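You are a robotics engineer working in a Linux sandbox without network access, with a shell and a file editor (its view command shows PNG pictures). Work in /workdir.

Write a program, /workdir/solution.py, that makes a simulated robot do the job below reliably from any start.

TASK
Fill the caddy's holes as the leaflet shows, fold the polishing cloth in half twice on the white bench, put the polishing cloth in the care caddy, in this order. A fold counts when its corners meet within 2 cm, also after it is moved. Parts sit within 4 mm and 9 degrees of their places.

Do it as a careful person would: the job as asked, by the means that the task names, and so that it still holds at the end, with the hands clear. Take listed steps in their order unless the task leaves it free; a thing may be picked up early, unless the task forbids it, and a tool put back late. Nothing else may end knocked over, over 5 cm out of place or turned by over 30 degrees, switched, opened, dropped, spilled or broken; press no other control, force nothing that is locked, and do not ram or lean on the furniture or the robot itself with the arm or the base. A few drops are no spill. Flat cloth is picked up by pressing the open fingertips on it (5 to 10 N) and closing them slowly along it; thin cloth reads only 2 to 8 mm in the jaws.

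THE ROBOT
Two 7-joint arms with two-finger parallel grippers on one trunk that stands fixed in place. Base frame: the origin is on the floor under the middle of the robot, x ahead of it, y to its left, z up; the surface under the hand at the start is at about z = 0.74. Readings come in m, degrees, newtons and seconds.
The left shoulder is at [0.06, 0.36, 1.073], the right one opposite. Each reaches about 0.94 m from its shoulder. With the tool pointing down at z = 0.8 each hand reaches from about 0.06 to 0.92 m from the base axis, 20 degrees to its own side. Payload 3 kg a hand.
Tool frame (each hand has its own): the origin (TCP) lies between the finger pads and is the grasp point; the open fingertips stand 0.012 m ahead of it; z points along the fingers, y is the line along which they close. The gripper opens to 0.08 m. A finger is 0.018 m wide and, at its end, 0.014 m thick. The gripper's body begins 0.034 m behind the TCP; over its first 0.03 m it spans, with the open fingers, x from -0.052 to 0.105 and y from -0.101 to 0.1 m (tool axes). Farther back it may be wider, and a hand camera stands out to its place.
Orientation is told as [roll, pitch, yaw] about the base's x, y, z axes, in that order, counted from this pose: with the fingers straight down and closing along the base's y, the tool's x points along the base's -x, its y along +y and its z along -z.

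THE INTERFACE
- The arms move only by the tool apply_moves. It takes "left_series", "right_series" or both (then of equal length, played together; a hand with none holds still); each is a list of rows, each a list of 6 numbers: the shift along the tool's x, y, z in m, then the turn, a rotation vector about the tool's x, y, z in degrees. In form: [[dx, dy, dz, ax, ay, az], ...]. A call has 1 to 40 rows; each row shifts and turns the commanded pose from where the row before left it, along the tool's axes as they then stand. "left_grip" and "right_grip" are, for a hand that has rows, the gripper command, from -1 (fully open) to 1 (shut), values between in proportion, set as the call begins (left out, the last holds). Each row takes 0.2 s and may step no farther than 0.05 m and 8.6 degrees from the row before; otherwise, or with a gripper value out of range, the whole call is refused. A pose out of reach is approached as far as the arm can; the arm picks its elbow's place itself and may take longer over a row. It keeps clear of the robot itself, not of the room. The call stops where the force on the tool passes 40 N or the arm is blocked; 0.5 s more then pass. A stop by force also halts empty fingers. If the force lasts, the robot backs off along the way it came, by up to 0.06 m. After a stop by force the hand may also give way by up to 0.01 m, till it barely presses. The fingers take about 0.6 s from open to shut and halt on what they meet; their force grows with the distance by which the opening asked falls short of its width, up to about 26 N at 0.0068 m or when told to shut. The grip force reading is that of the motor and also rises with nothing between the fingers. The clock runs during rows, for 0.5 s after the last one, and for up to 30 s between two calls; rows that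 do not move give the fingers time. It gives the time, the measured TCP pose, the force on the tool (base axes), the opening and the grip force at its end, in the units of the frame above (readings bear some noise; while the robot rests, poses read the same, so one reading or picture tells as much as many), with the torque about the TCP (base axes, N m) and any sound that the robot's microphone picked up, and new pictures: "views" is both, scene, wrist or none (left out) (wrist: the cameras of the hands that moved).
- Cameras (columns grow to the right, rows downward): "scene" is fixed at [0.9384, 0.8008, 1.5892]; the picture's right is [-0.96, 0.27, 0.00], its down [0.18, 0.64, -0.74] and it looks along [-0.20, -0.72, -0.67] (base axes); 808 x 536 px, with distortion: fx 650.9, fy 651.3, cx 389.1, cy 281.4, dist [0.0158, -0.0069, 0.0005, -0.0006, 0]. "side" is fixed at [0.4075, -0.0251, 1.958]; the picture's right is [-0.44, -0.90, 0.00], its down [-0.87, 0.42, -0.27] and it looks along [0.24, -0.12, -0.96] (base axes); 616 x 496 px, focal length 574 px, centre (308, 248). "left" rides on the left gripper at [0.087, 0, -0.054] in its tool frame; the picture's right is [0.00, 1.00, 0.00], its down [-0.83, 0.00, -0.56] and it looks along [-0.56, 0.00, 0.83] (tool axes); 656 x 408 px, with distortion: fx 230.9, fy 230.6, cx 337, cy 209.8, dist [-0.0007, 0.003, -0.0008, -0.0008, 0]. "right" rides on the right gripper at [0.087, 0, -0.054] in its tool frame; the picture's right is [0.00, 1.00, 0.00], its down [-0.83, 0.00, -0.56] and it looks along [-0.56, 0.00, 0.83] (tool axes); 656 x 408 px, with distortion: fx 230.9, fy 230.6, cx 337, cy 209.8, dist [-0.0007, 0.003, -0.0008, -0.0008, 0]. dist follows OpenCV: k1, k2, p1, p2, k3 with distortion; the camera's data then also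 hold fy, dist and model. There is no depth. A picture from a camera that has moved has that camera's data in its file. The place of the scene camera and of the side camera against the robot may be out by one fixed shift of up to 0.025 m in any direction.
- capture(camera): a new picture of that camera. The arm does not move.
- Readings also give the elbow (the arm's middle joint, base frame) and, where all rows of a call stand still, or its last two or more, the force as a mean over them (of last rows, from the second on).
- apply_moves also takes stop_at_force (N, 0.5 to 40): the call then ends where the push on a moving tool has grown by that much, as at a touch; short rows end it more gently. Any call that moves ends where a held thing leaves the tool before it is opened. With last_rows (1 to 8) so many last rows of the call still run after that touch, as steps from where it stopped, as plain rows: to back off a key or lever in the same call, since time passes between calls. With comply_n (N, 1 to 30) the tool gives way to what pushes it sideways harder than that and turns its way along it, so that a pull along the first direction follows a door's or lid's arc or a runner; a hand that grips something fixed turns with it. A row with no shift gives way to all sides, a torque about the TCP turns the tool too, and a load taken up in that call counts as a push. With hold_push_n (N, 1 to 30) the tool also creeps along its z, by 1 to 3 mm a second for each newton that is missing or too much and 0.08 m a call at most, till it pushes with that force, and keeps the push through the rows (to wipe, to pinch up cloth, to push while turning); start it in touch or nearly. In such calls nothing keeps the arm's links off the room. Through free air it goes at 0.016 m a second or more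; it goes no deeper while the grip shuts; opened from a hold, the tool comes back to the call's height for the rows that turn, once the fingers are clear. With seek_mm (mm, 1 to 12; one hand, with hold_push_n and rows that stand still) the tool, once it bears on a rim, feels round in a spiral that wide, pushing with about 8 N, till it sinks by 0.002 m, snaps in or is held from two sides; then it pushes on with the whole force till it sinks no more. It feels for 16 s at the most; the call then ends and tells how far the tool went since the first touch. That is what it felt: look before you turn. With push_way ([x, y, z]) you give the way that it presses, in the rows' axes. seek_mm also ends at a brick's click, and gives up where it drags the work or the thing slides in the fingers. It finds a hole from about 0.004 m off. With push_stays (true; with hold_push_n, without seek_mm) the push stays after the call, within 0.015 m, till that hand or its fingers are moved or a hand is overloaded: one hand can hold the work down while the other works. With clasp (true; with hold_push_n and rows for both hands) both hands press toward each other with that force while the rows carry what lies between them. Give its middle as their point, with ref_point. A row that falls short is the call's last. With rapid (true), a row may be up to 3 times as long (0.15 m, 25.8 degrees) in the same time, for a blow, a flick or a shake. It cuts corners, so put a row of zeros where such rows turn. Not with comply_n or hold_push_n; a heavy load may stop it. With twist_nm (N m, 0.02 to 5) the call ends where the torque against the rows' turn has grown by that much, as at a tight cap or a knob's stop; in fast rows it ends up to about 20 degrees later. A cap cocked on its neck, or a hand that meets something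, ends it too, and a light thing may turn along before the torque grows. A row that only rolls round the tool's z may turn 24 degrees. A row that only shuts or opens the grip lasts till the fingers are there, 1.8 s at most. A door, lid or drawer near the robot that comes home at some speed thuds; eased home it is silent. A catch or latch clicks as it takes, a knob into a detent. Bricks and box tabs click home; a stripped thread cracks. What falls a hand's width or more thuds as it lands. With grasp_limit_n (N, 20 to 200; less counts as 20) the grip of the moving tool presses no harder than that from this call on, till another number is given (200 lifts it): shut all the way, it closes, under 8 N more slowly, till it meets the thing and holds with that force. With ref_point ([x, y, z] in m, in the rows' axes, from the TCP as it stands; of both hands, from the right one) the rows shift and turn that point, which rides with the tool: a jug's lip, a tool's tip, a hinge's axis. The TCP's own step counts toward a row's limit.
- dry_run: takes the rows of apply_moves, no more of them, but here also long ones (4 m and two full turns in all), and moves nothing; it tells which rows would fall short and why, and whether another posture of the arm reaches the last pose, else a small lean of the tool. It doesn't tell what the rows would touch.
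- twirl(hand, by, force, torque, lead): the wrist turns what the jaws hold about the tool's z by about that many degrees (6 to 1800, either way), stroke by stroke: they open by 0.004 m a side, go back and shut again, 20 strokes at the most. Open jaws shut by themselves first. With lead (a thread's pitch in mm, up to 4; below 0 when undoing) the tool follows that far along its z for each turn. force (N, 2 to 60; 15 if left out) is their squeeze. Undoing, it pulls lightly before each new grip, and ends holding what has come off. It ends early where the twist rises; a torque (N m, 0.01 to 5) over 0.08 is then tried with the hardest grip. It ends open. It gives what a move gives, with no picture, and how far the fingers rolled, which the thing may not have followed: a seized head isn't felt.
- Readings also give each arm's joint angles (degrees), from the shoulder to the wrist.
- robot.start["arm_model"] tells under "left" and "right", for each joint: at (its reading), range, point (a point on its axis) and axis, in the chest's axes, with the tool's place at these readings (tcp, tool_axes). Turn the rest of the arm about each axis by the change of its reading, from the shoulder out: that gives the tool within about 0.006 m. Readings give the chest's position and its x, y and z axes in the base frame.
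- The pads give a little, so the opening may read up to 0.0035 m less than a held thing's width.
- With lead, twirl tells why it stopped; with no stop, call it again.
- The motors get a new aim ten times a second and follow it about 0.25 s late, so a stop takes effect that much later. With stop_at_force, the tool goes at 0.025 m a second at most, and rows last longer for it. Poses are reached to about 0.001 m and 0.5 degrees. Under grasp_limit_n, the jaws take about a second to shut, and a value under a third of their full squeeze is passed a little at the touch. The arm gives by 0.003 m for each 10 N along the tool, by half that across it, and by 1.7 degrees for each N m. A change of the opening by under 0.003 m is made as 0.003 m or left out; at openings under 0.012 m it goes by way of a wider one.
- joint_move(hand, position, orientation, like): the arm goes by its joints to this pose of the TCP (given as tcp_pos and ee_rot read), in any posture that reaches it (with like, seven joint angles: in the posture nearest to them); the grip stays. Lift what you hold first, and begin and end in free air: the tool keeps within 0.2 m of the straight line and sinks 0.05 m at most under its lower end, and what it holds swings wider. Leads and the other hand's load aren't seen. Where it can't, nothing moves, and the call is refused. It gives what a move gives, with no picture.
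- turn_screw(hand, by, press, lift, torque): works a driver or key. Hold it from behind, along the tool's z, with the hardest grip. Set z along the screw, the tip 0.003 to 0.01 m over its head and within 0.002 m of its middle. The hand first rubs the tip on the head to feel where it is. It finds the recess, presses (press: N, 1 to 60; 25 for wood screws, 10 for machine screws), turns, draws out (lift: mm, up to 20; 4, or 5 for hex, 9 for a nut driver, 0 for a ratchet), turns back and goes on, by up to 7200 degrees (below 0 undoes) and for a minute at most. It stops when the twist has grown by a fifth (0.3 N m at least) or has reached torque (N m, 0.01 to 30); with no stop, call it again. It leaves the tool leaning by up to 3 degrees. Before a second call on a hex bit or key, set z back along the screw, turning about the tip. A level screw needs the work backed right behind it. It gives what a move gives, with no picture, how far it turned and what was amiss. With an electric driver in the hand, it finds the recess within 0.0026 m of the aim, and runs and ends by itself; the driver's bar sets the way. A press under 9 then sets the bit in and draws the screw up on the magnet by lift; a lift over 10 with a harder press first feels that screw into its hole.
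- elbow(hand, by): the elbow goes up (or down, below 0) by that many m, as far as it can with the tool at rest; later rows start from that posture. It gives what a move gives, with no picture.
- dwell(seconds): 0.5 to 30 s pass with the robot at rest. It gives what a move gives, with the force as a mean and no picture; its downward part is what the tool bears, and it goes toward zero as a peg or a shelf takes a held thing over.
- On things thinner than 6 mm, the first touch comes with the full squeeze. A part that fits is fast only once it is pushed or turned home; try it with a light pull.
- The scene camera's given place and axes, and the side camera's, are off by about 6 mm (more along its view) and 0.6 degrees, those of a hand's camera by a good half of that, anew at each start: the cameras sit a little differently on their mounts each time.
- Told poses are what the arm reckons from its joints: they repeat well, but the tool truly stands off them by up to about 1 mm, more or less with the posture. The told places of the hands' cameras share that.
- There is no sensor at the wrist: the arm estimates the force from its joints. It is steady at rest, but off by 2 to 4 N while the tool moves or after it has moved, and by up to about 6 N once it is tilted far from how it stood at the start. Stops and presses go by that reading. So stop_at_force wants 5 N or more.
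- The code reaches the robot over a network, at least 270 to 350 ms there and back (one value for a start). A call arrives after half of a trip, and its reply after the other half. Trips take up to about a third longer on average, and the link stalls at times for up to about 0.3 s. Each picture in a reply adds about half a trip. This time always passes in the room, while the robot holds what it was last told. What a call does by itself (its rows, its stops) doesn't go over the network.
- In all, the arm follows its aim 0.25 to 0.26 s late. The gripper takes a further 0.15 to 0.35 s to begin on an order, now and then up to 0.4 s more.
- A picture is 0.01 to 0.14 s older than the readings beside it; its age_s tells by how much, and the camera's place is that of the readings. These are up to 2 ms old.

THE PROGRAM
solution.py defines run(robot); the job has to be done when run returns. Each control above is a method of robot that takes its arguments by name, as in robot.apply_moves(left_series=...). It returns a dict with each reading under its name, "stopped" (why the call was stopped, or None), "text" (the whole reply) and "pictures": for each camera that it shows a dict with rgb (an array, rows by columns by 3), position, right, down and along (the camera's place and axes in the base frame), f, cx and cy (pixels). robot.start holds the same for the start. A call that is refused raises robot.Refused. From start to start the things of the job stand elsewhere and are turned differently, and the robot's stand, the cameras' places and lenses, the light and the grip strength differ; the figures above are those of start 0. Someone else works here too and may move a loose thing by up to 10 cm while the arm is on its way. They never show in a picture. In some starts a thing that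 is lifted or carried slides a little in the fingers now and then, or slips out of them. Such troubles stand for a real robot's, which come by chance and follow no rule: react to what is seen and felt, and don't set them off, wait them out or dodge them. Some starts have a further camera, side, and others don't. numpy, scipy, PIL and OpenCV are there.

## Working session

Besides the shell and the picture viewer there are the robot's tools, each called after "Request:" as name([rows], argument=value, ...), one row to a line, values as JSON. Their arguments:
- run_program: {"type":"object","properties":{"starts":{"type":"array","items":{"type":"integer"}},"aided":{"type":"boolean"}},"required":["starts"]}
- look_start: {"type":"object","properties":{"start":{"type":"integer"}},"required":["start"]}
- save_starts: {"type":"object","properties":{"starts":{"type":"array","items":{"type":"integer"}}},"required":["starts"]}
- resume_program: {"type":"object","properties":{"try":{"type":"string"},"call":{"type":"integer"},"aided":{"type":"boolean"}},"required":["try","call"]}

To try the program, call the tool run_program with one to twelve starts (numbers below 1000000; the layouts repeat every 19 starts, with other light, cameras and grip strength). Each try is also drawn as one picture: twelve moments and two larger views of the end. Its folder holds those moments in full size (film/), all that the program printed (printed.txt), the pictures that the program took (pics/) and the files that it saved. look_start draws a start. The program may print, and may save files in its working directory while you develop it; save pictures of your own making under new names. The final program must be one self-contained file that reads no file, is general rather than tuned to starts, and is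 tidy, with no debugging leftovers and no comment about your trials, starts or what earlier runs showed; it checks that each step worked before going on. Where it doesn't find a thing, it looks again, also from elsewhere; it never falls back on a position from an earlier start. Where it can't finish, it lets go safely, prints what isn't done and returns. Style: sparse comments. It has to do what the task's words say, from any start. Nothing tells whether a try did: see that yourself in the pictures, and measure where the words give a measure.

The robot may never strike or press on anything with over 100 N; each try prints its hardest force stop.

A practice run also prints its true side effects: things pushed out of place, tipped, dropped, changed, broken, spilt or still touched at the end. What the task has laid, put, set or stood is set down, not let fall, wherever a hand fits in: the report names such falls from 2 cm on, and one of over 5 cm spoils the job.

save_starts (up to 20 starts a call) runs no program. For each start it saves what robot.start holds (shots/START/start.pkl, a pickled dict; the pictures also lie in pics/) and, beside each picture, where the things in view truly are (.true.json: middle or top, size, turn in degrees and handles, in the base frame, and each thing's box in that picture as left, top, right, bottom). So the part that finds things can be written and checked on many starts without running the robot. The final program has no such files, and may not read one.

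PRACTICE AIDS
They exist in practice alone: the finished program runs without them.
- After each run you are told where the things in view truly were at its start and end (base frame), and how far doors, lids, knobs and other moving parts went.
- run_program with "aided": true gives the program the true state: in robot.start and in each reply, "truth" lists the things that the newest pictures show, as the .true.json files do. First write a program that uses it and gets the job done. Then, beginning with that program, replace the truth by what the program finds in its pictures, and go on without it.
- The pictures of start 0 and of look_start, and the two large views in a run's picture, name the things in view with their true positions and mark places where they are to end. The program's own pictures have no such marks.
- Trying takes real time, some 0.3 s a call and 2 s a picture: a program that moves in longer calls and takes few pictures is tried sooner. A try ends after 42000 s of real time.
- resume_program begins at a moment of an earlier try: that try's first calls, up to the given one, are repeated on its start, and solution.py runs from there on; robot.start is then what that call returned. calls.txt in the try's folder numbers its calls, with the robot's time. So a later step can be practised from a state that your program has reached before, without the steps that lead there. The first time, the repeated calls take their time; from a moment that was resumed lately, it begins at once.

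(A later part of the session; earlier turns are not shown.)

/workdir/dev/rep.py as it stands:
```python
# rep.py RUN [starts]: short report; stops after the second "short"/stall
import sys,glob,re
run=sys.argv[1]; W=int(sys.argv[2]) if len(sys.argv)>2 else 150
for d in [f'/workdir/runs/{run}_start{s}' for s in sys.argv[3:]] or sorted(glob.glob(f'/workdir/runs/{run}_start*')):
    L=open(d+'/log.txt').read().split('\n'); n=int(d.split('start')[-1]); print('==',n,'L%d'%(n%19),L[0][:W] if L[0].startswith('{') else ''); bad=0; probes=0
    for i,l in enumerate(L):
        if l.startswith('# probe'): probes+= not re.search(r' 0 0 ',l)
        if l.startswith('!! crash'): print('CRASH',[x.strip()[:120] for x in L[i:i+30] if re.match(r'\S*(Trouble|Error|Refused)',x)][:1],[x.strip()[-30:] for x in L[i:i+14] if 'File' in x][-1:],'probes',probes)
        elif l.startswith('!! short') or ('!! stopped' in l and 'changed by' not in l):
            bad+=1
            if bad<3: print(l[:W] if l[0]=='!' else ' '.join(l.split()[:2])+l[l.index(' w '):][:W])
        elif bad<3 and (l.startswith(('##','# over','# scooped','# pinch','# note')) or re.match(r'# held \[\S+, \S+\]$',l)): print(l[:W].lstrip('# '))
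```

Request:
run_program(starts=[2004,2005,2006,2007,2008,2009,2010,2011,2012,2013,2014,2015], aided=true)

```text
start 2004: the program ran to its end; ended at 272 s after 89 calls; force stops 0; side effects: none; picture: runs/035_start2004/film.png
truly, at the start (base frame, m): care caddy middle [0.601, -0.373, 0.758], turned 4.0 degrees; polish bottle middle [0.801, -0.081, 0.798], turned -130.0 degrees; oil bottle middle [0.8, -0.24, 0.791], turned -90.0 degrees; yellow wax crayon middle [0.447, -0.034, 0.776], turned -164.0 degrees; touch-up marker middle [0.523, -0.111, 0.794], turned -106.0 degrees; red wax crayon middle [0.666, -0.098, 0.776], turned 88.0 degrees; stencil brush middle [0.603, -0.135, 0.797], turned -106.0 degrees; polishing cloth middle [0.628, 0.166, 0.74], its own corners [[0.452, 0.301, 0.741], [0.493, 0.001, 0.741], [0.794, 0.036, 0.741], [0.753, 0.335, 0.741]], 100% lying open; white bench top [0.76, -0.065, 0.74], turned -90.0 degrees; care caddy top [0.603, -0.403, 0.746], turned 4.0 degrees; marker holder middle [0.543, -0.117, 0.75], turned -106.0 degrees
truly, at the end (base frame, m): care caddy middle [0.601, -0.373, 0.758], turned 4.0 degrees; polish bottle middle [0.494, -0.276, 0.806], turned -160.0 degrees; oil bottle middle [0.551, -0.273, 0.799], turned -179.0 degrees; yellow wax crayon middle [0.702, -0.264, 0.784], turned -136.0 degrees; touch-up marker middle [0.593, -0.271, 0.796], turned -126.0 degrees; red wax crayon middle [0.665, -0.265, 0.784], turned 114.0 degrees; stencil brush middle [0.628, -0.267, 0.799], turned -79.0 degrees; polishing cloth middle [0.628, 0.166, 0.74], its own corners [[0.452, 0.301, 0.741], [0.493, 0.001, 0.741], [0.794, 0.036, 0.741], [0.753, 0.335, 0.741]], 100% lying open;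 white bench top [0.76, -0.065, 0.74], turned -90.0 degrees; care caddy top [0.603, -0.402, 0.746], turned 4.0 degrees; leg foot middle [0.8, 0.57, 0.773], turned -90.0 degrees; leg foot middle [0.8, 0.66, 0.773], turned -90.0 degrees

start 2005: the program ran to its end; ended at 274 s after 91 calls; force stops 0; side effects: none; picture: runs/035_start2005/film.png
truly, at the start (base frame, m): care caddy middle [0.532, -0.333, 0.758], turned -84.0 degrees; polish bottle middle [0.748, -0.243, 0.798], turned -166.0 degrees; oil bottle middle [0.597, -0.123, 0.791], turned 7.0 degrees; yellow wax crayon middle [0.667, -0.088, 0.776], turned -113.0 degrees; touch-up marker middle [0.444, -0.118, 0.794], turned -108.0 degrees; red wax crayon middle [0.746, -0.127, 0.776], turned -141.0 degrees; stencil brush middle [0.524, -0.144, 0.797], turned -108.0 degrees; polishing cloth middle [0.576, 0.099, 0.74], its own corners [[0.41, 0.246, 0.741], [0.429, -0.056, 0.741], [0.732, -0.043, 0.741], [0.713, 0.259, 0.741]], 100% lying open; white bench top [0.71, -0.065, 0.74], turned -90.0 degrees; care caddy top [0.503, -0.337, 0.746], turned -84.0 degrees; marker holder middle [0.464, -0.124, 0.75], turned -108.0 degrees
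truly, at the end (base frame, m): care caddy middle [0.532, -0.333, 0.758], turned -84.0 degrees; polish bottle middle [0.623, -0.224, 0.806], turned 169.0 degrees; oil bottle middle [0.629, -0.278, 0.799], turned -18.0 degrees; yellow wax crayon middle [0.646, -0.43, 0.784], turned -136.0 degrees; touch-up marker middle [0.635, -0.321, 0.796], turned -126.0 degrees; red wax crayon middle [0.642, -0.392, 0.784], turned -133.0 degrees; stencil brush middle [0.639, -0.356, 0.799], turned -113.0 degrees; polishing cloth middle [0.576, 0.099, 0.74], its own corners [[0.41, 0.246, 0.741], [0.429, -0.056, 0.741], [0.732, -0.043, 0.741], [0.713, 0.259, 0.741]], 100% lying open; white bench top [0.71, -0.065, 0.74], turned -90.0 degrees; care caddy top [0.503, -0.337, 0.746], turned -84.0 degrees; leg foot middle [0.75, 0.57, 0.773], turned -90.0 degrees; leg foot middle [0.75, 0.66, 0.773], turned -90.0 degrees; leg tube middle [0.7, 0.742, 0.784], turned -90.0 degrees; foot holder middle [0.795, 0.615, 0.751], turned -90.0 degrees; leg foot middle [0.84, 0.57, 0.773], turned -90.0 degrees

start 2006: the program ran to its end; ended at 368 s after 119 calls; force stops 0; side effects: none; picture: runs/035_start2006/film.png
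truly, at the start (base frame, m): care caddy middle [0.601, -0.304, 0.758], turned 61.0 degrees; polish bottle middle [0.65, -0.037, 0.798], turned 97.0 degrees; oil bottle middle [0.759, -0.04, 0.791], turned 121.0 degrees; yellow wax crayon middle [0.749, 0.025, 0.776], turned -169.0 degrees; touch-up marker middle [0.447, -0.072, 0.794], turned -91.0 degrees; red wax crayon middle [0.592, -0.094, 0.776], turned -167.0 degrees; stencil brush middle [0.531, -0.073, 0.797], turned -91.0 degrees; polishing cloth middle [0.576, 0.149, 0.74], its own corners [[0.41, 0.296, 0.741], [0.429, -0.006, 0.741], [0.732, 0.007, 0.741], [0.714, 0.309, 0.741]], 100% lying open; white bench top [0.71, -0.015, 0.74], turned -90.0 degrees; care caddy top [0.627, -0.318, 0.746], turned 61.0 degrees; marker holder middle [0.468, -0.072, 0.75], turned -91.0 degrees; care kit leaflet middle [0.918, -0.076, 0.873], turned -90.0 degrees
truly, at the end (base frame, m): care caddy middle [0.601, -0.304, 0.758], turned 61.0 degrees; polish bottle middle [0.463, -0.34, 0.806], turned 73.0 degrees; oil bottle middle [0.489, -0.293, 0.799], turned 66.0 degrees; yellow wax crayon middle [0.563, -0.159, 0.784], turned -51.0 degrees; touch-up marker middle [0.51, -0.256, 0.796], turned -76.0 degrees; red wax crayon middle [0.546, -0.192, 0.784], turned -156.0 degrees; stencil brush middle [0.527, -0.223, 0.799], turned -67.0 degrees; polishing cloth middle [0.576, 0.149, 0.74], its own corners [[0.41, 0.296, 0.741], [0.429, -0.006, 0.741], [0.732, 0.007, 0.741], [0.714, 0.309, 0.741]], 100% lying open; white bench top [0.71, -0.015, 0.74], turned -90.0 degrees; care caddy top [0.627, -0.318, 0.746], turned 61.0 degrees; leg foot middle [0.75, 0.62, 0.773], turned -90.0 degrees; leg foot middle [0.75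, 0.71, 0.773], turned -90.0 degrees

start 2007: the program ran to its end; ended at 270 s after 92 calls; force stops 0; side effects: none; picture: runs/035_start2007/film.png
truly, at the start (base frame, m): care caddy middle [0.47, -0.315, 0.758], turned -92.0 degrees; polish bottle middle [0.659, -0.123, 0.798], turned 7.0 degrees; oil bottle middle [0.596, -0.125, 0.791], turned -52.0 degrees; yellow wax crayon middle [0.331, -0.103, 0.776], turned 123.0 degrees; touch-up marker middle [0.438, -0.139, 0.794], turned -86.0 degrees; red wax crayon middle [0.39, -0.075, 0.776], turned -10.0 degrees; stencil brush middle [0.522, -0.133, 0.797], turned -86.0 degrees; polishing cloth middle [0.502, 0.105, 0.74], its own corners [[0.347, 0.263, 0.741], [0.344, -0.039, 0.741], [0.648, -0.047, 0.741], [0.65, 0.255, 0.741]], 100% lying open; white bench top [0.66, -0.065, 0.74], turned -90.0 degrees; care caddy top [0.441, -0.314, 0.746], turned -92.0 degrees; marker holder middle [0.459, -0.137, 0.75], turned -86.0 degrees; care kit leaflet middle [0.86, -0.177, 0.873], turned -80.0 degrees
truly, at the end (base frame, m): care caddy middle [0.47, -0.315, 0.758], turned -92.0 degrees; polish bottle middle [0.577, -0.219, 0.806], turned 40.0 degrees; oil bottle middle [0.574, -0.274, 0.799], turned -77.0 degrees; yellow wax crayon middle [0.569, -0.426, 0.784], turned 72.0 degrees; touch-up marker middle [0.572, -0.315, 0.796], turned -62.0 degrees; red wax crayon middle [0.57, -0.388, 0.784], turned -54.0 degrees; stencil brush middle [0.57, -0.352, 0.799], turned -80.0 degrees; polishing cloth middle [0.502, 0.105, 0.74], its own corners [[0.347, 0.263, 0.741], [0.344, -0.039, 0.741], [0.648, -0.047, 0.741], [0.65, 0.255, 0.741]], 100% lying open; white bench top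 [0.66, -0.065, 0.74], turned -90.0 degrees; care caddy top [0.441, -0.313, 0.746], turned -92.0 degrees; leg foot middle [0.7, 0.57, 0.773], turned -90.0 degrees; leg foot middle [0.7, 0.66, 0.773], turned -90.0 degrees; leg foot middle [0.79, 0.57, 0.773], turned -90.0 degrees; leg tube middle [0.65, 0.742, 0.784], turned -90.0 degrees; foot holder middle [0.745, 0.615, 0.751], turned -90.0 degrees; leg foot middle [0.79, 0.66, 0.773], turned -90.0 degrees

start 2008: the program ran to its end; ended at 313 s after 104 calls; force stops 0; side effects: none; picture: runs/035_start2008/film.png
truly, at the start (base frame, m): care caddy middle [0.63, -0.242, 0.758], turned -93.0 degrees; polish bottle middle [0.787, -0.046, 0.798], turned -41.0 degrees; oil bottle middle [0.858, -0.123, 0.791], turned -174.0 degrees; yellow wax crayon middle [0.681, 0.02, 0.776], turned -178.0 degrees; touch-up marker middle [0.619, -0.036, 0.794], turned -99.0 degrees; red wax crayon middle [0.511, -0.043, 0.776], turned 3.0 degrees; stencil brush middle [0.702, -0.049, 0.797], turned -99.0 degrees; polishing cloth middle [0.669, 0.25, 0.74], its own corners [[0.543, 0.432, 0.741], [0.489, 0.135, 0.741], [0.787, 0.075, 0.741], [0.84, 0.372, 0.741]], 100% lying open; white bench top [0.81, 0.035, 0.74], turned -90.0 degrees; care caddy top [0.601, -0.24, 0.746], turned -93.0 degrees; marker holder middle [0.64, -0.04, 0.75], turned -99.0 degrees
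truly, at the end (base frame, m): care caddy middle [0.63, -0.242, 0.758], turned -93.0 degrees; polish bottle middle [0.737, -0.147, 0.806], turned -67.0 degrees; oil bottle middle [0.735, -0.203, 0.799], turned -147.0 degrees; yellow wax crayon middle [0.728, -0.354, 0.784], turned -148.0 degrees; touch-up marker middle [0.732, -0.245, 0.796], turned -70.0 degrees; red wax crayon middle [0.731, -0.315, 0.784], turned -17.0 degrees; stencil brush middle [0.73, -0.279, 0.799], turned -73.0 degrees; polishing cloth middle [0.669, 0.25, 0.74], its own corners [[0.543, 0.432, 0.741], [0.489, 0.135, 0.741], [0.787, 0.075, 0.741], [0.84, 0.372, 0.741]], 100% lying open; white bench top [0.81, 0.035, 0.74], turned -90.0 degrees; care caddy top [0.601, -0.24, 0.746], turned -93.0 degrees

start 2009: the program ran to its end; ended at 533 s after 189 calls; force stops 0; side effects: none; picture: runs/035_start2009/film.png
truly, at the start (base frame, m): care caddy middle [0.636, -0.255, 0.758], turned -95.0 degrees; polish bottle middle [0.824, -0.193, 0.798], turned -179.0 degrees; oil bottle middle [0.699, -0.065, 0.791], turned -149.0 degrees; yellow wax crayon middle [0.592, 0.023, 0.777], turned 25.0 degrees; touch-up marker middle [0.546, -0.07, 0.794], turned -80.0 degrees; red wax crayon middle [0.841, -0.065, 0.776], turned 27.0 degrees; stencil brush middle [0.629, -0.055, 0.797], turned -80.0 degrees; polishing cloth middle [0.676, 0.149, 0.74], its own corners [[0.51, 0.296, 0.741], [0.529, -0.006, 0.741], [0.832, 0.007, 0.741], [0.814, 0.309, 0.741]], 100% lying open; white bench top [0.81, -0.015, 0.74], turned -90.0 degrees; care caddy top [0.607, -0.252, 0.746], turned -95.0 degrees; marker holder middle [0.567, -0.066, 0.75], turned -80.0 degrees
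truly, at the end (base frame, m): care caddy middle [0.636, -0.255, 0.758], turned -95.0 degrees; polish bottle middle [0.748, -0.164, 0.806], turned 124.0 degrees; oil bottle middle [0.744, -0.221, 0.799], turned -172.0 degrees; yellow wax crayon middle [0.729, -0.372, 0.784], turned 49.0 degrees; touch-up marker middle [0.739, -0.26, 0.796], turned -52.0 degrees; red wax crayon middle [0.733, -0.333, 0.784], turned 108.0 degrees; stencil brush middle [0.736, -0.297, 0.799], turned -62.0 degrees; polishing cloth middle [0.606, -0.258, 0.755], its own corners [[0.545, -0.344, 0.747], [0.551, -0.344, 0.747], [0.533, -0.319, 0.753], [0.556, -0.229, 0.747]], 25% lying open; white bench top [0.81, -0.015, 0.74], turned -90.0 degrees; care caddy top [0.607, -0.252, 0.746], turned -95.0 degrees

start 2010: the program ran to its end; ended at 569 s after 199 calls; force stops 0; side effects: none; picture: runs/035_start2010/film.png
truly, at the start (base frame, m): care caddy middle [0.543, -0.198, 0.758], turned -91.0 degrees; polish bottle middle [0.727, -0.121, 0.798], turned 41.0 degrees; oil bottle middle [0.698, 0.069, 0.791], turned -158.0 degrees; yellow wax crayon middle [0.565, 0.069, 0.776], turned 110.0 degrees; touch-up marker middle [0.552, -0.02, 0.794], turned -94.0 degrees; red wax crayon middle [0.462, 0.052, 0.776], turned 53.0 degrees; stencil brush middle [0.636, -0.026, 0.797], turned -94.0 degrees; polishing cloth middle [0.576, 0.249, 0.74], its own corners [[0.41, 0.396, 0.741], [0.429, 0.094, 0.741], [0.732, 0.107, 0.741], [0.714, 0.409, 0.741]], 100% lying open; white bench top [0.71, 0.085, 0.74], turned -90.0 degrees; care caddy top [0.513, -0.198, 0.746], turned -91.0 degrees; marker holder middle [0.573, -0.022, 0.75], turned -94.0 degrees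; care kit leaflet middle [0.899, 0.011, 0.873], turned -89.0 degrees
truly, at the end (base frame, m): care caddy middle [0.543, -0.198, 0.758], turned -91.0 degrees; polish bottle middle [0.648, -0.099, 0.806], turned 14.0 degrees; oil bottle middle [0.647, -0.155, 0.799], turned -176.0 degrees; yellow wax crayon middle [0.642, -0.306, 0.784], turned -135.0 degrees; touch-up marker middle [0.645, -0.196, 0.796], turned -33.0 degrees; red wax crayon middle [0.644, -0.27, 0.784], turned -3.0 degrees; stencil brush middle [0.645, -0.235, 0.799], turned 119.0 degrees; polishing cloth middle [0.515, -0.199, 0.751], its own corners [[0.444, -0.278, 0.747], [0.443, -0.268, 0.749], [0.447, -0.267, 0.75], [0.453, -0.268, 0.747]], 25% lying open; white bench top [0.71, 0.085, 0.74], turned -90.0 degrees; care caddy top [0.513, -0.198, 0.746], turned -91.0 degrees

start 2011: the program ran to its end; ended at 464 s after 167 calls; force stops 0; side effects: none; picture: runs/035_start2011/film.png
truly, at the start (base frame, m): care caddy middle [0.69, -0.203, 0.758], turned 99.0 degrees; polish bottle middle [0.804, 0.055, 0.798], turned 53.0 degrees; oil bottle middle [0.88, 0.03, 0.791], turned -42.0 degrees; yellow wax crayon middle [0.777, -0.018, 0.776], turned 133.0 degrees; touch-up marker middle [0.6, 0.017, 0.794], turned -75.0 degrees; red wax crayon middle [0.738, 0.076, 0.776], turned 124.0 degrees; stencil brush middle [0.682, 0.038, 0.797], turned -75.0 degrees; polishing cloth middle [0.726, 0.249, 0.74], its own corners [[0.56, 0.396, 0.741], [0.579, 0.094, 0.741], [0.882, 0.107, 0.741], [0.864, 0.409, 0.741]], 100% lying open; white bench top [0.86, 0.085, 0.74], turned -90.0 degrees; care caddy top [0.719, -0.199, 0.746], turned 99.0 degrees; marker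 holder middle [0.621, 0.022, 0.75], turned -75.0 degrees
truly, at the end (base frame, m): care caddy middle [0.69, -0.203, 0.758], turned 99.0 degrees; polish bottle middle [0.604, -0.316, 0.806], turned 69.0 degrees; oil bottle middle [0.594, -0.263, 0.799], turned -158.0 degrees; yellow wax crayon middle [0.572, -0.112, 0.784], turned -7.0 degrees; touch-up marker middle [0.589, -0.22, 0.796], turned -105.0 degrees; red wax crayon middle [0.578, -0.15, 0.784], turned 72.0 degrees; stencil brush middle [0.584, -0.185, 0.799], turned -80.0 degrees; polishing cloth middle [0.567, 0.192, 0.749], its own corners [[0.557, 0.291, 0.741], [0.557, 0.28, 0.742], [0.557, 0.279, 0.743], [0.57, 0.266, 0.741]], 23% lying open; white bench top [0.86, 0.085, 0.74], turned -90.0 degrees; care caddy top [0.719, -0.199, 0.746], turned 99.0 degrees
Stopped: the folded cloth could not be carried to the caddy. Not done: put the cloth in the caddy.

start 2012: the program ran to its end; ended at 462 s after 171 calls; force stops 0; side effects: none; picture: runs/035_start2012/film.png
truly, at the start (base frame, m): care caddy middle [0.549, -0.25, 0.758], turned -171.0 degrees; polish bottle middle [0.754, -0.079, 0.798], turned 81.0 degrees; oil bottle middle [0.726, 0.022, 0.791], turned -164.0 degrees; yellow wax crayon middle [0.4, -0.05, 0.776], turned -149.0 degrees; touch-up marker middle [0.518, 0.018, 0.794], turned -93.0 degrees; red wax crayon middle [0.658, -0.06, 0.776], turned 20.0 degrees; stencil brush middle [0.602, 0.013, 0.797], turned -93.0 degrees; polishing cloth middle [0.577, 0.24, 0.74], its own corners [[0.419, 0.395, 0.741], [0.422, 0.093, 0.741], [0.726, 0.091, 0.741], [0.722, 0.392, 0.741]], 100% lying open; white bench top [0.71, 0.035, 0.74], turned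 -90.0 degrees; care caddy top [0.544, -0.221, 0.746], turned -171.0 degrees; marker holder middle [0.539, 0.017, 0.75], turned -93.0 degrees; care kit leaflet middle [0.911, 0.058, 0.873], turned -92.0 degrees; leg foot middle [0.75, 0.67, 0.773], turned -90.0 degrees
truly, at the end (base frame, m): care caddy middle [0.549, -0.25, 0.758], turned -171.0 degrees; polish bottle middle [0.663, -0.334, 0.806], turned 51.0 degrees; oil bottle middle [0.608, -0.344, 0.799], turned -142.0 degrees; yellow wax crayon middle [0.457, -0.367, 0.784], turned -131.0 degrees; touch-up marker middle [0.568, -0.35, 0.796], turned -71.0 degrees; red wax crayon middle [0.495, -0.361, 0.784], turned -67.0 degrees; stencil brush middle [0.53, -0.355, 0.799], turned -69.0 degrees; polishing cloth middle [0.541, -0.222, 0.75], its own corners [[0.452, -0.167, 0.747], [0.451, -0.166, 0.747], [0.461, -0.167, 0.749], [0.468, -0.166, 0.747]], 27% lying open; white bench top [0.71, 0.035, 0.74], turned -90.0 degrees; care caddy top [0.544, -0.221, 0.746], turned -171.0 degrees; leg foot middle [0.75, 0.67, 0.773], turned -90.0 degrees

start 2013: the program ran to its end; ended at 451 s after 162 calls; force stops 0; side effects: none; picture: runs/035_start2013/film.png
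truly, at the start (base frame, m): care caddy middle [0.737, -0.353, 0.758], turned -176.0 degrees; polish bottle middle [0.884, -0.129, 0.798], turned 94.0 degrees; oil bottle middle [0.794, -0.152, 0.791], turned 64.0 degrees; yellow wax crayon middle [0.565, -0.243, 0.776], turned -90.0 degrees; touch-up marker middle [0.623, -0.159, 0.794], turned -91.0 degrees; red wax crayon middle [0.591, -0.109, 0.776], turned 43.0 degrees; stencil brush middle [0.707, -0.161, 0.797], turned -91.0 degrees; polishing cloth middle [0.751, 0.087, 0.74], its own corners [[0.582, 0.23, 0.741], [0.607, -0.071, 0.741], [0.91, -0.051, 0.741], [0.885, 0.25, 0.741]], 100% lying open; white bench top [0.86, -0.115, 0.74], turned -90.0 degrees; care caddy top [0.734, -0.324, 0.746], turned -176.0 degrees; marker holder middle [0.644, -0.159, 0.75], turned -91.0 degrees
truly, at the end (base frame, m): care caddy middle [0.737, -0.353, 0.758], turned -176.0 degrees; polish bottle middle [0.844, -0.449, 0.806], turned 72.0 degrees; oil bottle middle [0.788, -0.451, 0.799], turned 92.0 degrees; yellow wax crayon middle [0.637, -0.464, 0.784], turned -81.0 degrees; touch-up marker middle [0.747, -0.455, 0.796], turned -109.0 degrees; red wax crayon middle [0.676, -0.461, 0.784], turned 100.0 degrees; stencil brush middle [0.712, -0.458, 0.799], turned -69.0 degrees; polishing cloth middle [0.732, -0.32, 0.749], its own corners [[0.654, -0.245, 0.747], [0.663, -0.244, 0.748], [0.663, -0.25, 0.749], [0.716, -0.32, 0.746]], 27% lying open; white bench top [0.86, -0.115, 0.74], turned -90.0 degrees; care caddy top [0.734, -0.324, 0.746], turned -176.0 degrees

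start 2014: the program ran to its end; ended at 278 s after 94 calls; force stops 0; side effects: none; picture: runs/035_start2014/film.png
truly, at the start (base frame, m): care caddy middle [0.638, -0.278, 0.758], turned -7.0 degrees; polish bottle middle [0.828, -0.116, 0.798], turned 39.0 degrees; oil bottle middle [0.828, -0.026, 0.791], turned 158.0 degrees; yellow wax crayon middle [0.697, -0.075, 0.776], turned 56.0 degrees; touch-up marker middle [0.55, -0.072, 0.794], turned -99.0 degrees; red wax crayon middle [0.752, -0.045, 0.776], turned -83.0 degrees; stencil brush middle [0.633, -0.085, 0.797], turned -99.0 degrees; polishing cloth middle [0.68, 0.175, 0.74], its own corners [[0.505, 0.311, 0.741], [0.543, 0.012, 0.741], [0.845, 0.044, 0.741], [0.807, 0.343, 0.741]], 100% lying open; white bench top [0.81, -0.015, 0.74], turned -90.0 degrees; care caddy top [0.635, -0.307, 0.746], turned -7.0 degrees; marker holder middle [0.571, -0.075, 0.75], turned -99.0 degrees
truly, at the end (base frame, m): care caddy middle [0.638, -0.278, 0.758], turned -7.0 degrees; polish bottle middle [0.552, -0.164, 0.806], turned 33.0 degrees; oil bottle middle [0.606, -0.171, 0.799], turned -86.0 degrees; yellow wax crayon middle [0.758, -0.189, 0.784], turned 86.0 degrees; touch-up marker middle [0.649, -0.175, 0.796], turned -52.0 degrees; red wax crayon middle [0.72, -0.183, 0.784], turned 108.0 degrees; stencil brush middle [0.684, -0.18, 0.799], turned -177.0 degrees; polishing cloth middle [0.68, 0.175, 0.74], its own corners [[0.505, 0.311, 0.741], [0.543, 0.012, 0.741], [0.845, 0.044, 0.741], [0.807, 0.343, 0.741]], 100% lying open; white bench top [0.81, -0.015, 0.74], turned -90.0 degrees; care caddy top [0.635, -0.307, 0.746], turned -7.0 degrees

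start 2015: the program ran to its end; ended at 307 s after 104 calls; force stops 0; side effects: none; picture: runs/035_start2015/film.png
truly, at the start (base frame, m): care caddy middle [0.578, -0.296, 0.758], turned -93.0 degrees; polish bottle middle [0.764, -0.227, 0.798], turned 81.0 degrees; oil bottle middle [0.773, -0.066, 0.791], turned -161.0 degrees; yellow wax crayon middle [0.415, -0.097, 0.776], turned 7.0 degrees; touch-up marker middle [0.584, -0.1, 0.794], turned -78.0 degrees; red wax crayon middle [0.666, -0.023, 0.776], turned 59.0 degrees; stencil brush middle [0.666, -0.082, 0.797], turned -78.0 degrees; polishing cloth middle [0.609, 0.206, 0.74], its own corners [[0.468, 0.377, 0.741], [0.439, 0.076, 0.741], [0.741, 0.042, 0.741], [0.769, 0.342, 0.741]], 100% lying open; white bench top [0.71, -0.015, 0.74], turned -90.0 degrees; care caddy top [0.548, -0.294, 0.746], turned -93.0 degrees; marker holder middle [0.604, -0.096, 0.75], turned -78.0 degrees; care kit leaflet middle [0.934, -0.02, 0.873], turned -94.0 degrees
truly, at the end (base frame, m): care caddy middle [0.578, -0.296, 0.758], turned -93.0 degrees; polish bottle middle [0.686, -0.202, 0.806], turned 54.0 degrees; oil bottle middle [0.684, -0.256, 0.799], turned -134.0 degrees; yellow wax crayon middle [0.675, -0.409, 0.784], turned 35.0 degrees; touch-up marker middle [0.681, -0.298, 0.796], turned -48.0 degrees; red wax crayon middle [0.677, -0.372, 0.784], turned 39.0 degrees; stencil brush middle [0.679, -0.336, 0.799], turned -89.0 degrees; polishing cloth middle [0.609, 0.206, 0.74], its own corners [[0.468, 0.377, 0.741], [0.439, 0.076, 0.741], [0.741, 0.042, 0.741], [0.769, 0.342, 0.741]], 100% lying open; white bench top [0.71, -0.015, 0.74], turned -90.0 degrees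; care caddy top [0.548, -0.294, 0.746], turned -93.0 degrees; leg foot middle [0.75, 0.62, 0.773], turned -90.0 degrees; leg foot middle [0.75, 0.71, 0.773], turned -90.0 degrees
```

```bash
cd /workdir; python dev/rep.py 035 200 2009 2010 2011 2012 2013 | grep -v 'left the tool' | cut -c1-170
```

```text
== 2009 L14 {'MOVE': ('tray', '', (-0.05, -0.06, 0))}
flat [[-2,0],[13,1],[-1,0],[-2,0]]
held [2.0, 1.8]
strip near [[3,1,-1],[-12,-30,-18]] far [[3,-1,-1],[-18,-5,-1]] over [12,27] seen [[-15,-152],[294,-153],[303,0]] 158
over [15.8, 18.8] skew -0.2 edge err 0.2
scooped [2.2, 1.6]
scooped [[292,12,-1],[3,14,24],[-26,-16,14],[272,8,-1]] 0.776 0.52 D 320
lifted 0.000 [[5,2,-1],[-192,5,142],[-254,-91,96],[-16,-2,-1]] 0.893 0.38 D 292
landed [[4,3,-1],[-20,-2,22],[-59,-42,29],[-17,-2,-1]] 0.772 0.26 D 83
square [[21,5,0],[17,2,1],[32,-30,0],[0,0,0]] 0.761 0.28 D 44
edge 15.6 skew -1.4 [[-24,53,-12],[-23,49,-6],[8,62,0],[-21,31,-10]] 0.76 0.29 D 44
edge 23.3 skew -9.2 [[-21,43,-26],[-23,39,-21],[-1,51,-1],[-11,20,-30]] 0.76 0.28 D 44
scooped [1.8]
edge 22.5 skew -11.1 [[-19,41,-27],[-22,37,-22],[2,48,-1],[-9,17,-31]] 0.76 0.28 D 45
edge 33.6 skew -4.1 [[-27,40,-38],[-31,36,-32],[-16,53,-2],[-18,18,-36]] 0.76 0.28 D 49
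edge 23.7 skew -3.0 [[-25,42,-29],[-27,38,-22],[-6,56,-2],[-22,20,-25]] 0.76 0.28 D 46
scooped [5.0]
note belief shifted ('tray', '', (-0.05, -0.06, 0))
scooped4 [[1,43,10],[-2,37,11],[15,53,30],[-3,22,-44]] 0.775 0.24 D 82
hung [[-9,38,293],[-3,36,295],[-17,71,300],[0,0,119]] 1.057 0.13 D 195
note caddy doubted
down [[-8,-77,17],[-4,-78,19],[-16,-52,38],[0,0,6]] 0.782 0.22 D 79
END [-69.8, -81.2] [84.4, 85.8] -180 [[-11,-115,6],[-5,-115,6],[-23,-90,12],[0,0,6]] 0.779 0.25 D 116
clock 532.5
== 2010 L15 {'MOVE': ('cloth', 'flat', (0.04, 0.07))}
note belief shifted ('cloth', 'flat', (0.04, 0.07))
flat [[40,68],[38,69],[39,69],[40,68]]
pinch again
flat [[0,-3],[0,-2],[-1,-2],[0,-3]]
held [2.0, 2.0]
strip near [[3,2,0],[-1,-4,-1]] far [[1,2,-1],[-9,-7,-1]] over [6,10] seen [[-12,-152],[299,-153],[305,-2]] 198
over [12.8, 14.8] skew -0.2 edge err 2.8
strip near [[3,1,0],[-1,-5,-2]] far [[1,2,-1],[-8,-8,-1]] over [9,13] seen [[-11,-153],[298,-152],[305,-3]] 203
over [15.5, 16.5] skew -0.2 edge err 2.8
scooped [2.4, 2.0]
scooped [[291,11,-1],[2,14,26],[2,9,26],[284,1,-1]] 0.772 0.5 D 290
lifted 0.000 [[3,3,-1],[-191,-3,145],[-191,-8,146],[-4,-7,-1]] 0.892 0.34 D 244
landed [[1,4,-1],[-21,-4,23],[-21,-9,24],[-5,-7,-1]] 0.772 0.26 D 36
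square [[6,10,0],[3,5,2],[0,2,3],[0,0,0]] 0.757 0.27 D 12
edge 24.4 skew -0.3 [[-30,52,-7],[-25,49,-2],[-23,46,0],[-19,46,-7]] 0.758 0.27 D 13
scooped [3.2]
scooped4 [[-5,51,33],[1,48,33],[4,45,33],[-11,42,16]] 0.778 0.25 D 23
hung [[-7,3,320],[-3,19,316],[0,21,316],[0,0,305]] 1.061 0.1 D 24
down [[-9,5,45],[-9,25,42],[-6,27,43],[0,0,30]] 0.786 0.23 D 31
END [-79.0, -74.9] [69.2, 81.2] -180 [[-9,-10,6],[-10,0,8],[-6,1,9],[0,0,6]] 0.77 0.25 D 13
clock 569.1
== 2011 L16 {'MOVE': ('cloth', 'flat', (-0.02, -0.015))}
note belief shifted ('cloth', 'flat', (-0.02, -0.015))
flat [[-22,-16],[-22,-17],[-22,-16],[-21,-17]]
flat [[-1,-2],[-2,-1],[-2,-1],[0,-1]]
!! short drag [([-2.1, -1.4, -4.5], 0)]
flat [[-1,-2],[-2,-2],[-2,-1],[-1,-2]]
held [1.9, 1.9]
strip near [[3,0,0],[-1,-4,-6]] far [[2,1,-1],[-3,-10,-1]] over [11,15] seen [[-6,-146],[302,-149],[304,0]] 248
over [14.8, 13.8] skew -0.3 edge err 0.1
scooped [2.2, 2.2]
scooped [[290,13,-1],[3,13,25],[3,9,25],[286,3,-1]] 0.773 0.51 D 288
lifted 0.075 [[2,2,-1],[-197,-11,143],[-197,-14,145],[-2,-8,-1]] 0.892 0.37 D 247
landed [[3,2,-1],[-19,-5,22],[-20,-9,23],[-2,-8,-1]] 0.771 0.27 D 35
square [[5,10,1],[0,6,2],[-3,5,3],[0,0,0]] 0.759 0.27 D 11
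edge 23.8 skew 0.7 [[-27,49,-10],[-25,44,-5],[-24,40,-4],[-17,44,-8]] 0.759 0.27 D 11
scooped [3.1]
scooped4 [[-8,48,30],[1,43,34],[4,40,35],[-10,40,15]] 0.78 0.25 D 24
!! short carry [([-42.5, 412.8, -6.7], 76)]
hung [[9,5,313],[15,-2,312],[16,-5,313],[0,0,299]] 1.054 0.09 D 22
CRASH ['<run_path>.Trouble: the folded cloth could not be carried to the caddy'] ['py", line 1532, in lay_in_tray'] probes 0
== 2012 L17 {'MOVE': ('cloth', 'strip', (0.0, 0.05))}
flat [[-2,0],[0,0],[-2,-1],[1,0]]
held [2.0, 2.0]
note belief shifted ('cloth', 'strip', (0.0, 0.05))
strip near [[2,-48,-1],[-4,-56,-6]] far [[1,-49,-1],[-8,-58,-1]] over [11,17] seen [[-14,-149],[298,-151],[304,1]] 275
over [17.8, 19.8] skew -0.1 edge err 3.0
scooped [2.2, 0.0]
strip near [[2,2,-1],[-4,-7,-5]] far [[1,1,-1],[-8,-8,-1]] over [11,17] seen [[-13,-149],[296,-150],[304,2]] 224
over [18.2, 19.2] skew 0.1 edge err 3.0
scooped [2.2, 2.3]
scooped [[284,25,-1],[1,16,28],[1,7,28],[281,10,-1]] 0.776 0.5 D 285
lifted 0.000 [[2,2,-1],[-184,-13,148],[-185,-22,149],[0,-14,-1]] 0.895 0.34 D 241
landed [[4,1,-1],[-24,-2,28],[-24,-11,28],[1,-14,-1]] 0.777 0.25 D 42
square [[3,15,0],[2,18,0],[1,9,2],[0,0,0]] 0.762 0.27 D 18
edge 20.7 skew 0.4 [[-26,50,-6],[-29,49,-5],[-20,47,-1],[-11,47,-3]] 0.761 0.27 D 18
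scooped [4.0]
scooped4 [[-9,49,27],[-6,47,36],[-1,47,30],[-7,44,9]] 0.782 0.24 D 27
hung [[4,7,313],[11,7,321],[17,6,313],[0,0,297]] 1.062 0.1 D 27
down [[-1,5,36],[9,8,45],[21,10,39],[0,0,19]] 0.786 0.24 D 31
END [-80.3, -75.0] [79.4, 84.5] -180 [[-16,-1,6],[-17,0,6],[-7,-1,8],[0,0,6]] 0.768 0.27 D 17
clock 462.2
== 2013 L18 {'MOVE': ('cloth', 'edge', (0.0, -0.05))}
!! short ready [([93.2, -123.0, -142.6], 39)]
flat [[-2,0],[-2,-1],[0,-6],[-1,0]]
held [1.9, 1.9]
strip near [[3,0,0],[-1,-6,-6]] far [[2,1,-1],[-7,-8,-1]] over [12,16] seen [[-8,-148],[299,-152],[304,-1]] 199
over [15.8, 14.8] skew -0.5 edge err -0.6
scooped [2.2, 1.9]
scooped [[292,11,-1],[3,13,26],[3,7,26],[285,2,-1]] 0.777 0.5 D 290
lifted 0.045 [[2,1,-1],[-195,-3,145],[-196,-10,146],[-3,-9,-1]] 0.897 0.35 D 247
landed [[2,2,-1],[-20,-5,23],[-20,-11,24],[-3,-9,-1]] 0.776 0.26 D 36
square [[5,11,1],[5,7,2],[1,3,3],[0,0,0]] 0.757 0.27 D 12
note belief shifted ('cloth', 'edge', (0.0, -0.05))
edge 23.2 skew 1.4 [[-27,100,-10],[-24,100,-5],[-22,96,-2],[-17,95,-8]] 0.757 0.27 D 11
scooped [4.6]
scooped4 [[-22,98,17],[-19,97,16],[-16,94,18],[-14,92,8]] 0.777 0.25 D 13
hung [[-29,69,291],[-14,77,275],[96,67,289],[0,0,245]] 1.064 0.11 D 125
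down [[-61,60,37],[-49,66,42],[-48,64,41],[0,0,5]] 0.783 0.23 D 91
END [-44.7, -89.8] [110.2, 80.6] -180 [[-62,57,30],[-52,59,35],[-51,57,33],[0,0,5]] 0.776 0.26 D 88
!! short drag [([-2.3, -2.2, -4.6], 0)]
END [-75.4, -81.8] [82.3, 82.8] -180 [[-62,75,6],[-53,76,7],[-53,70,8],[0,0,5]] 0.762 0.27 D 97
clock 451.0
```

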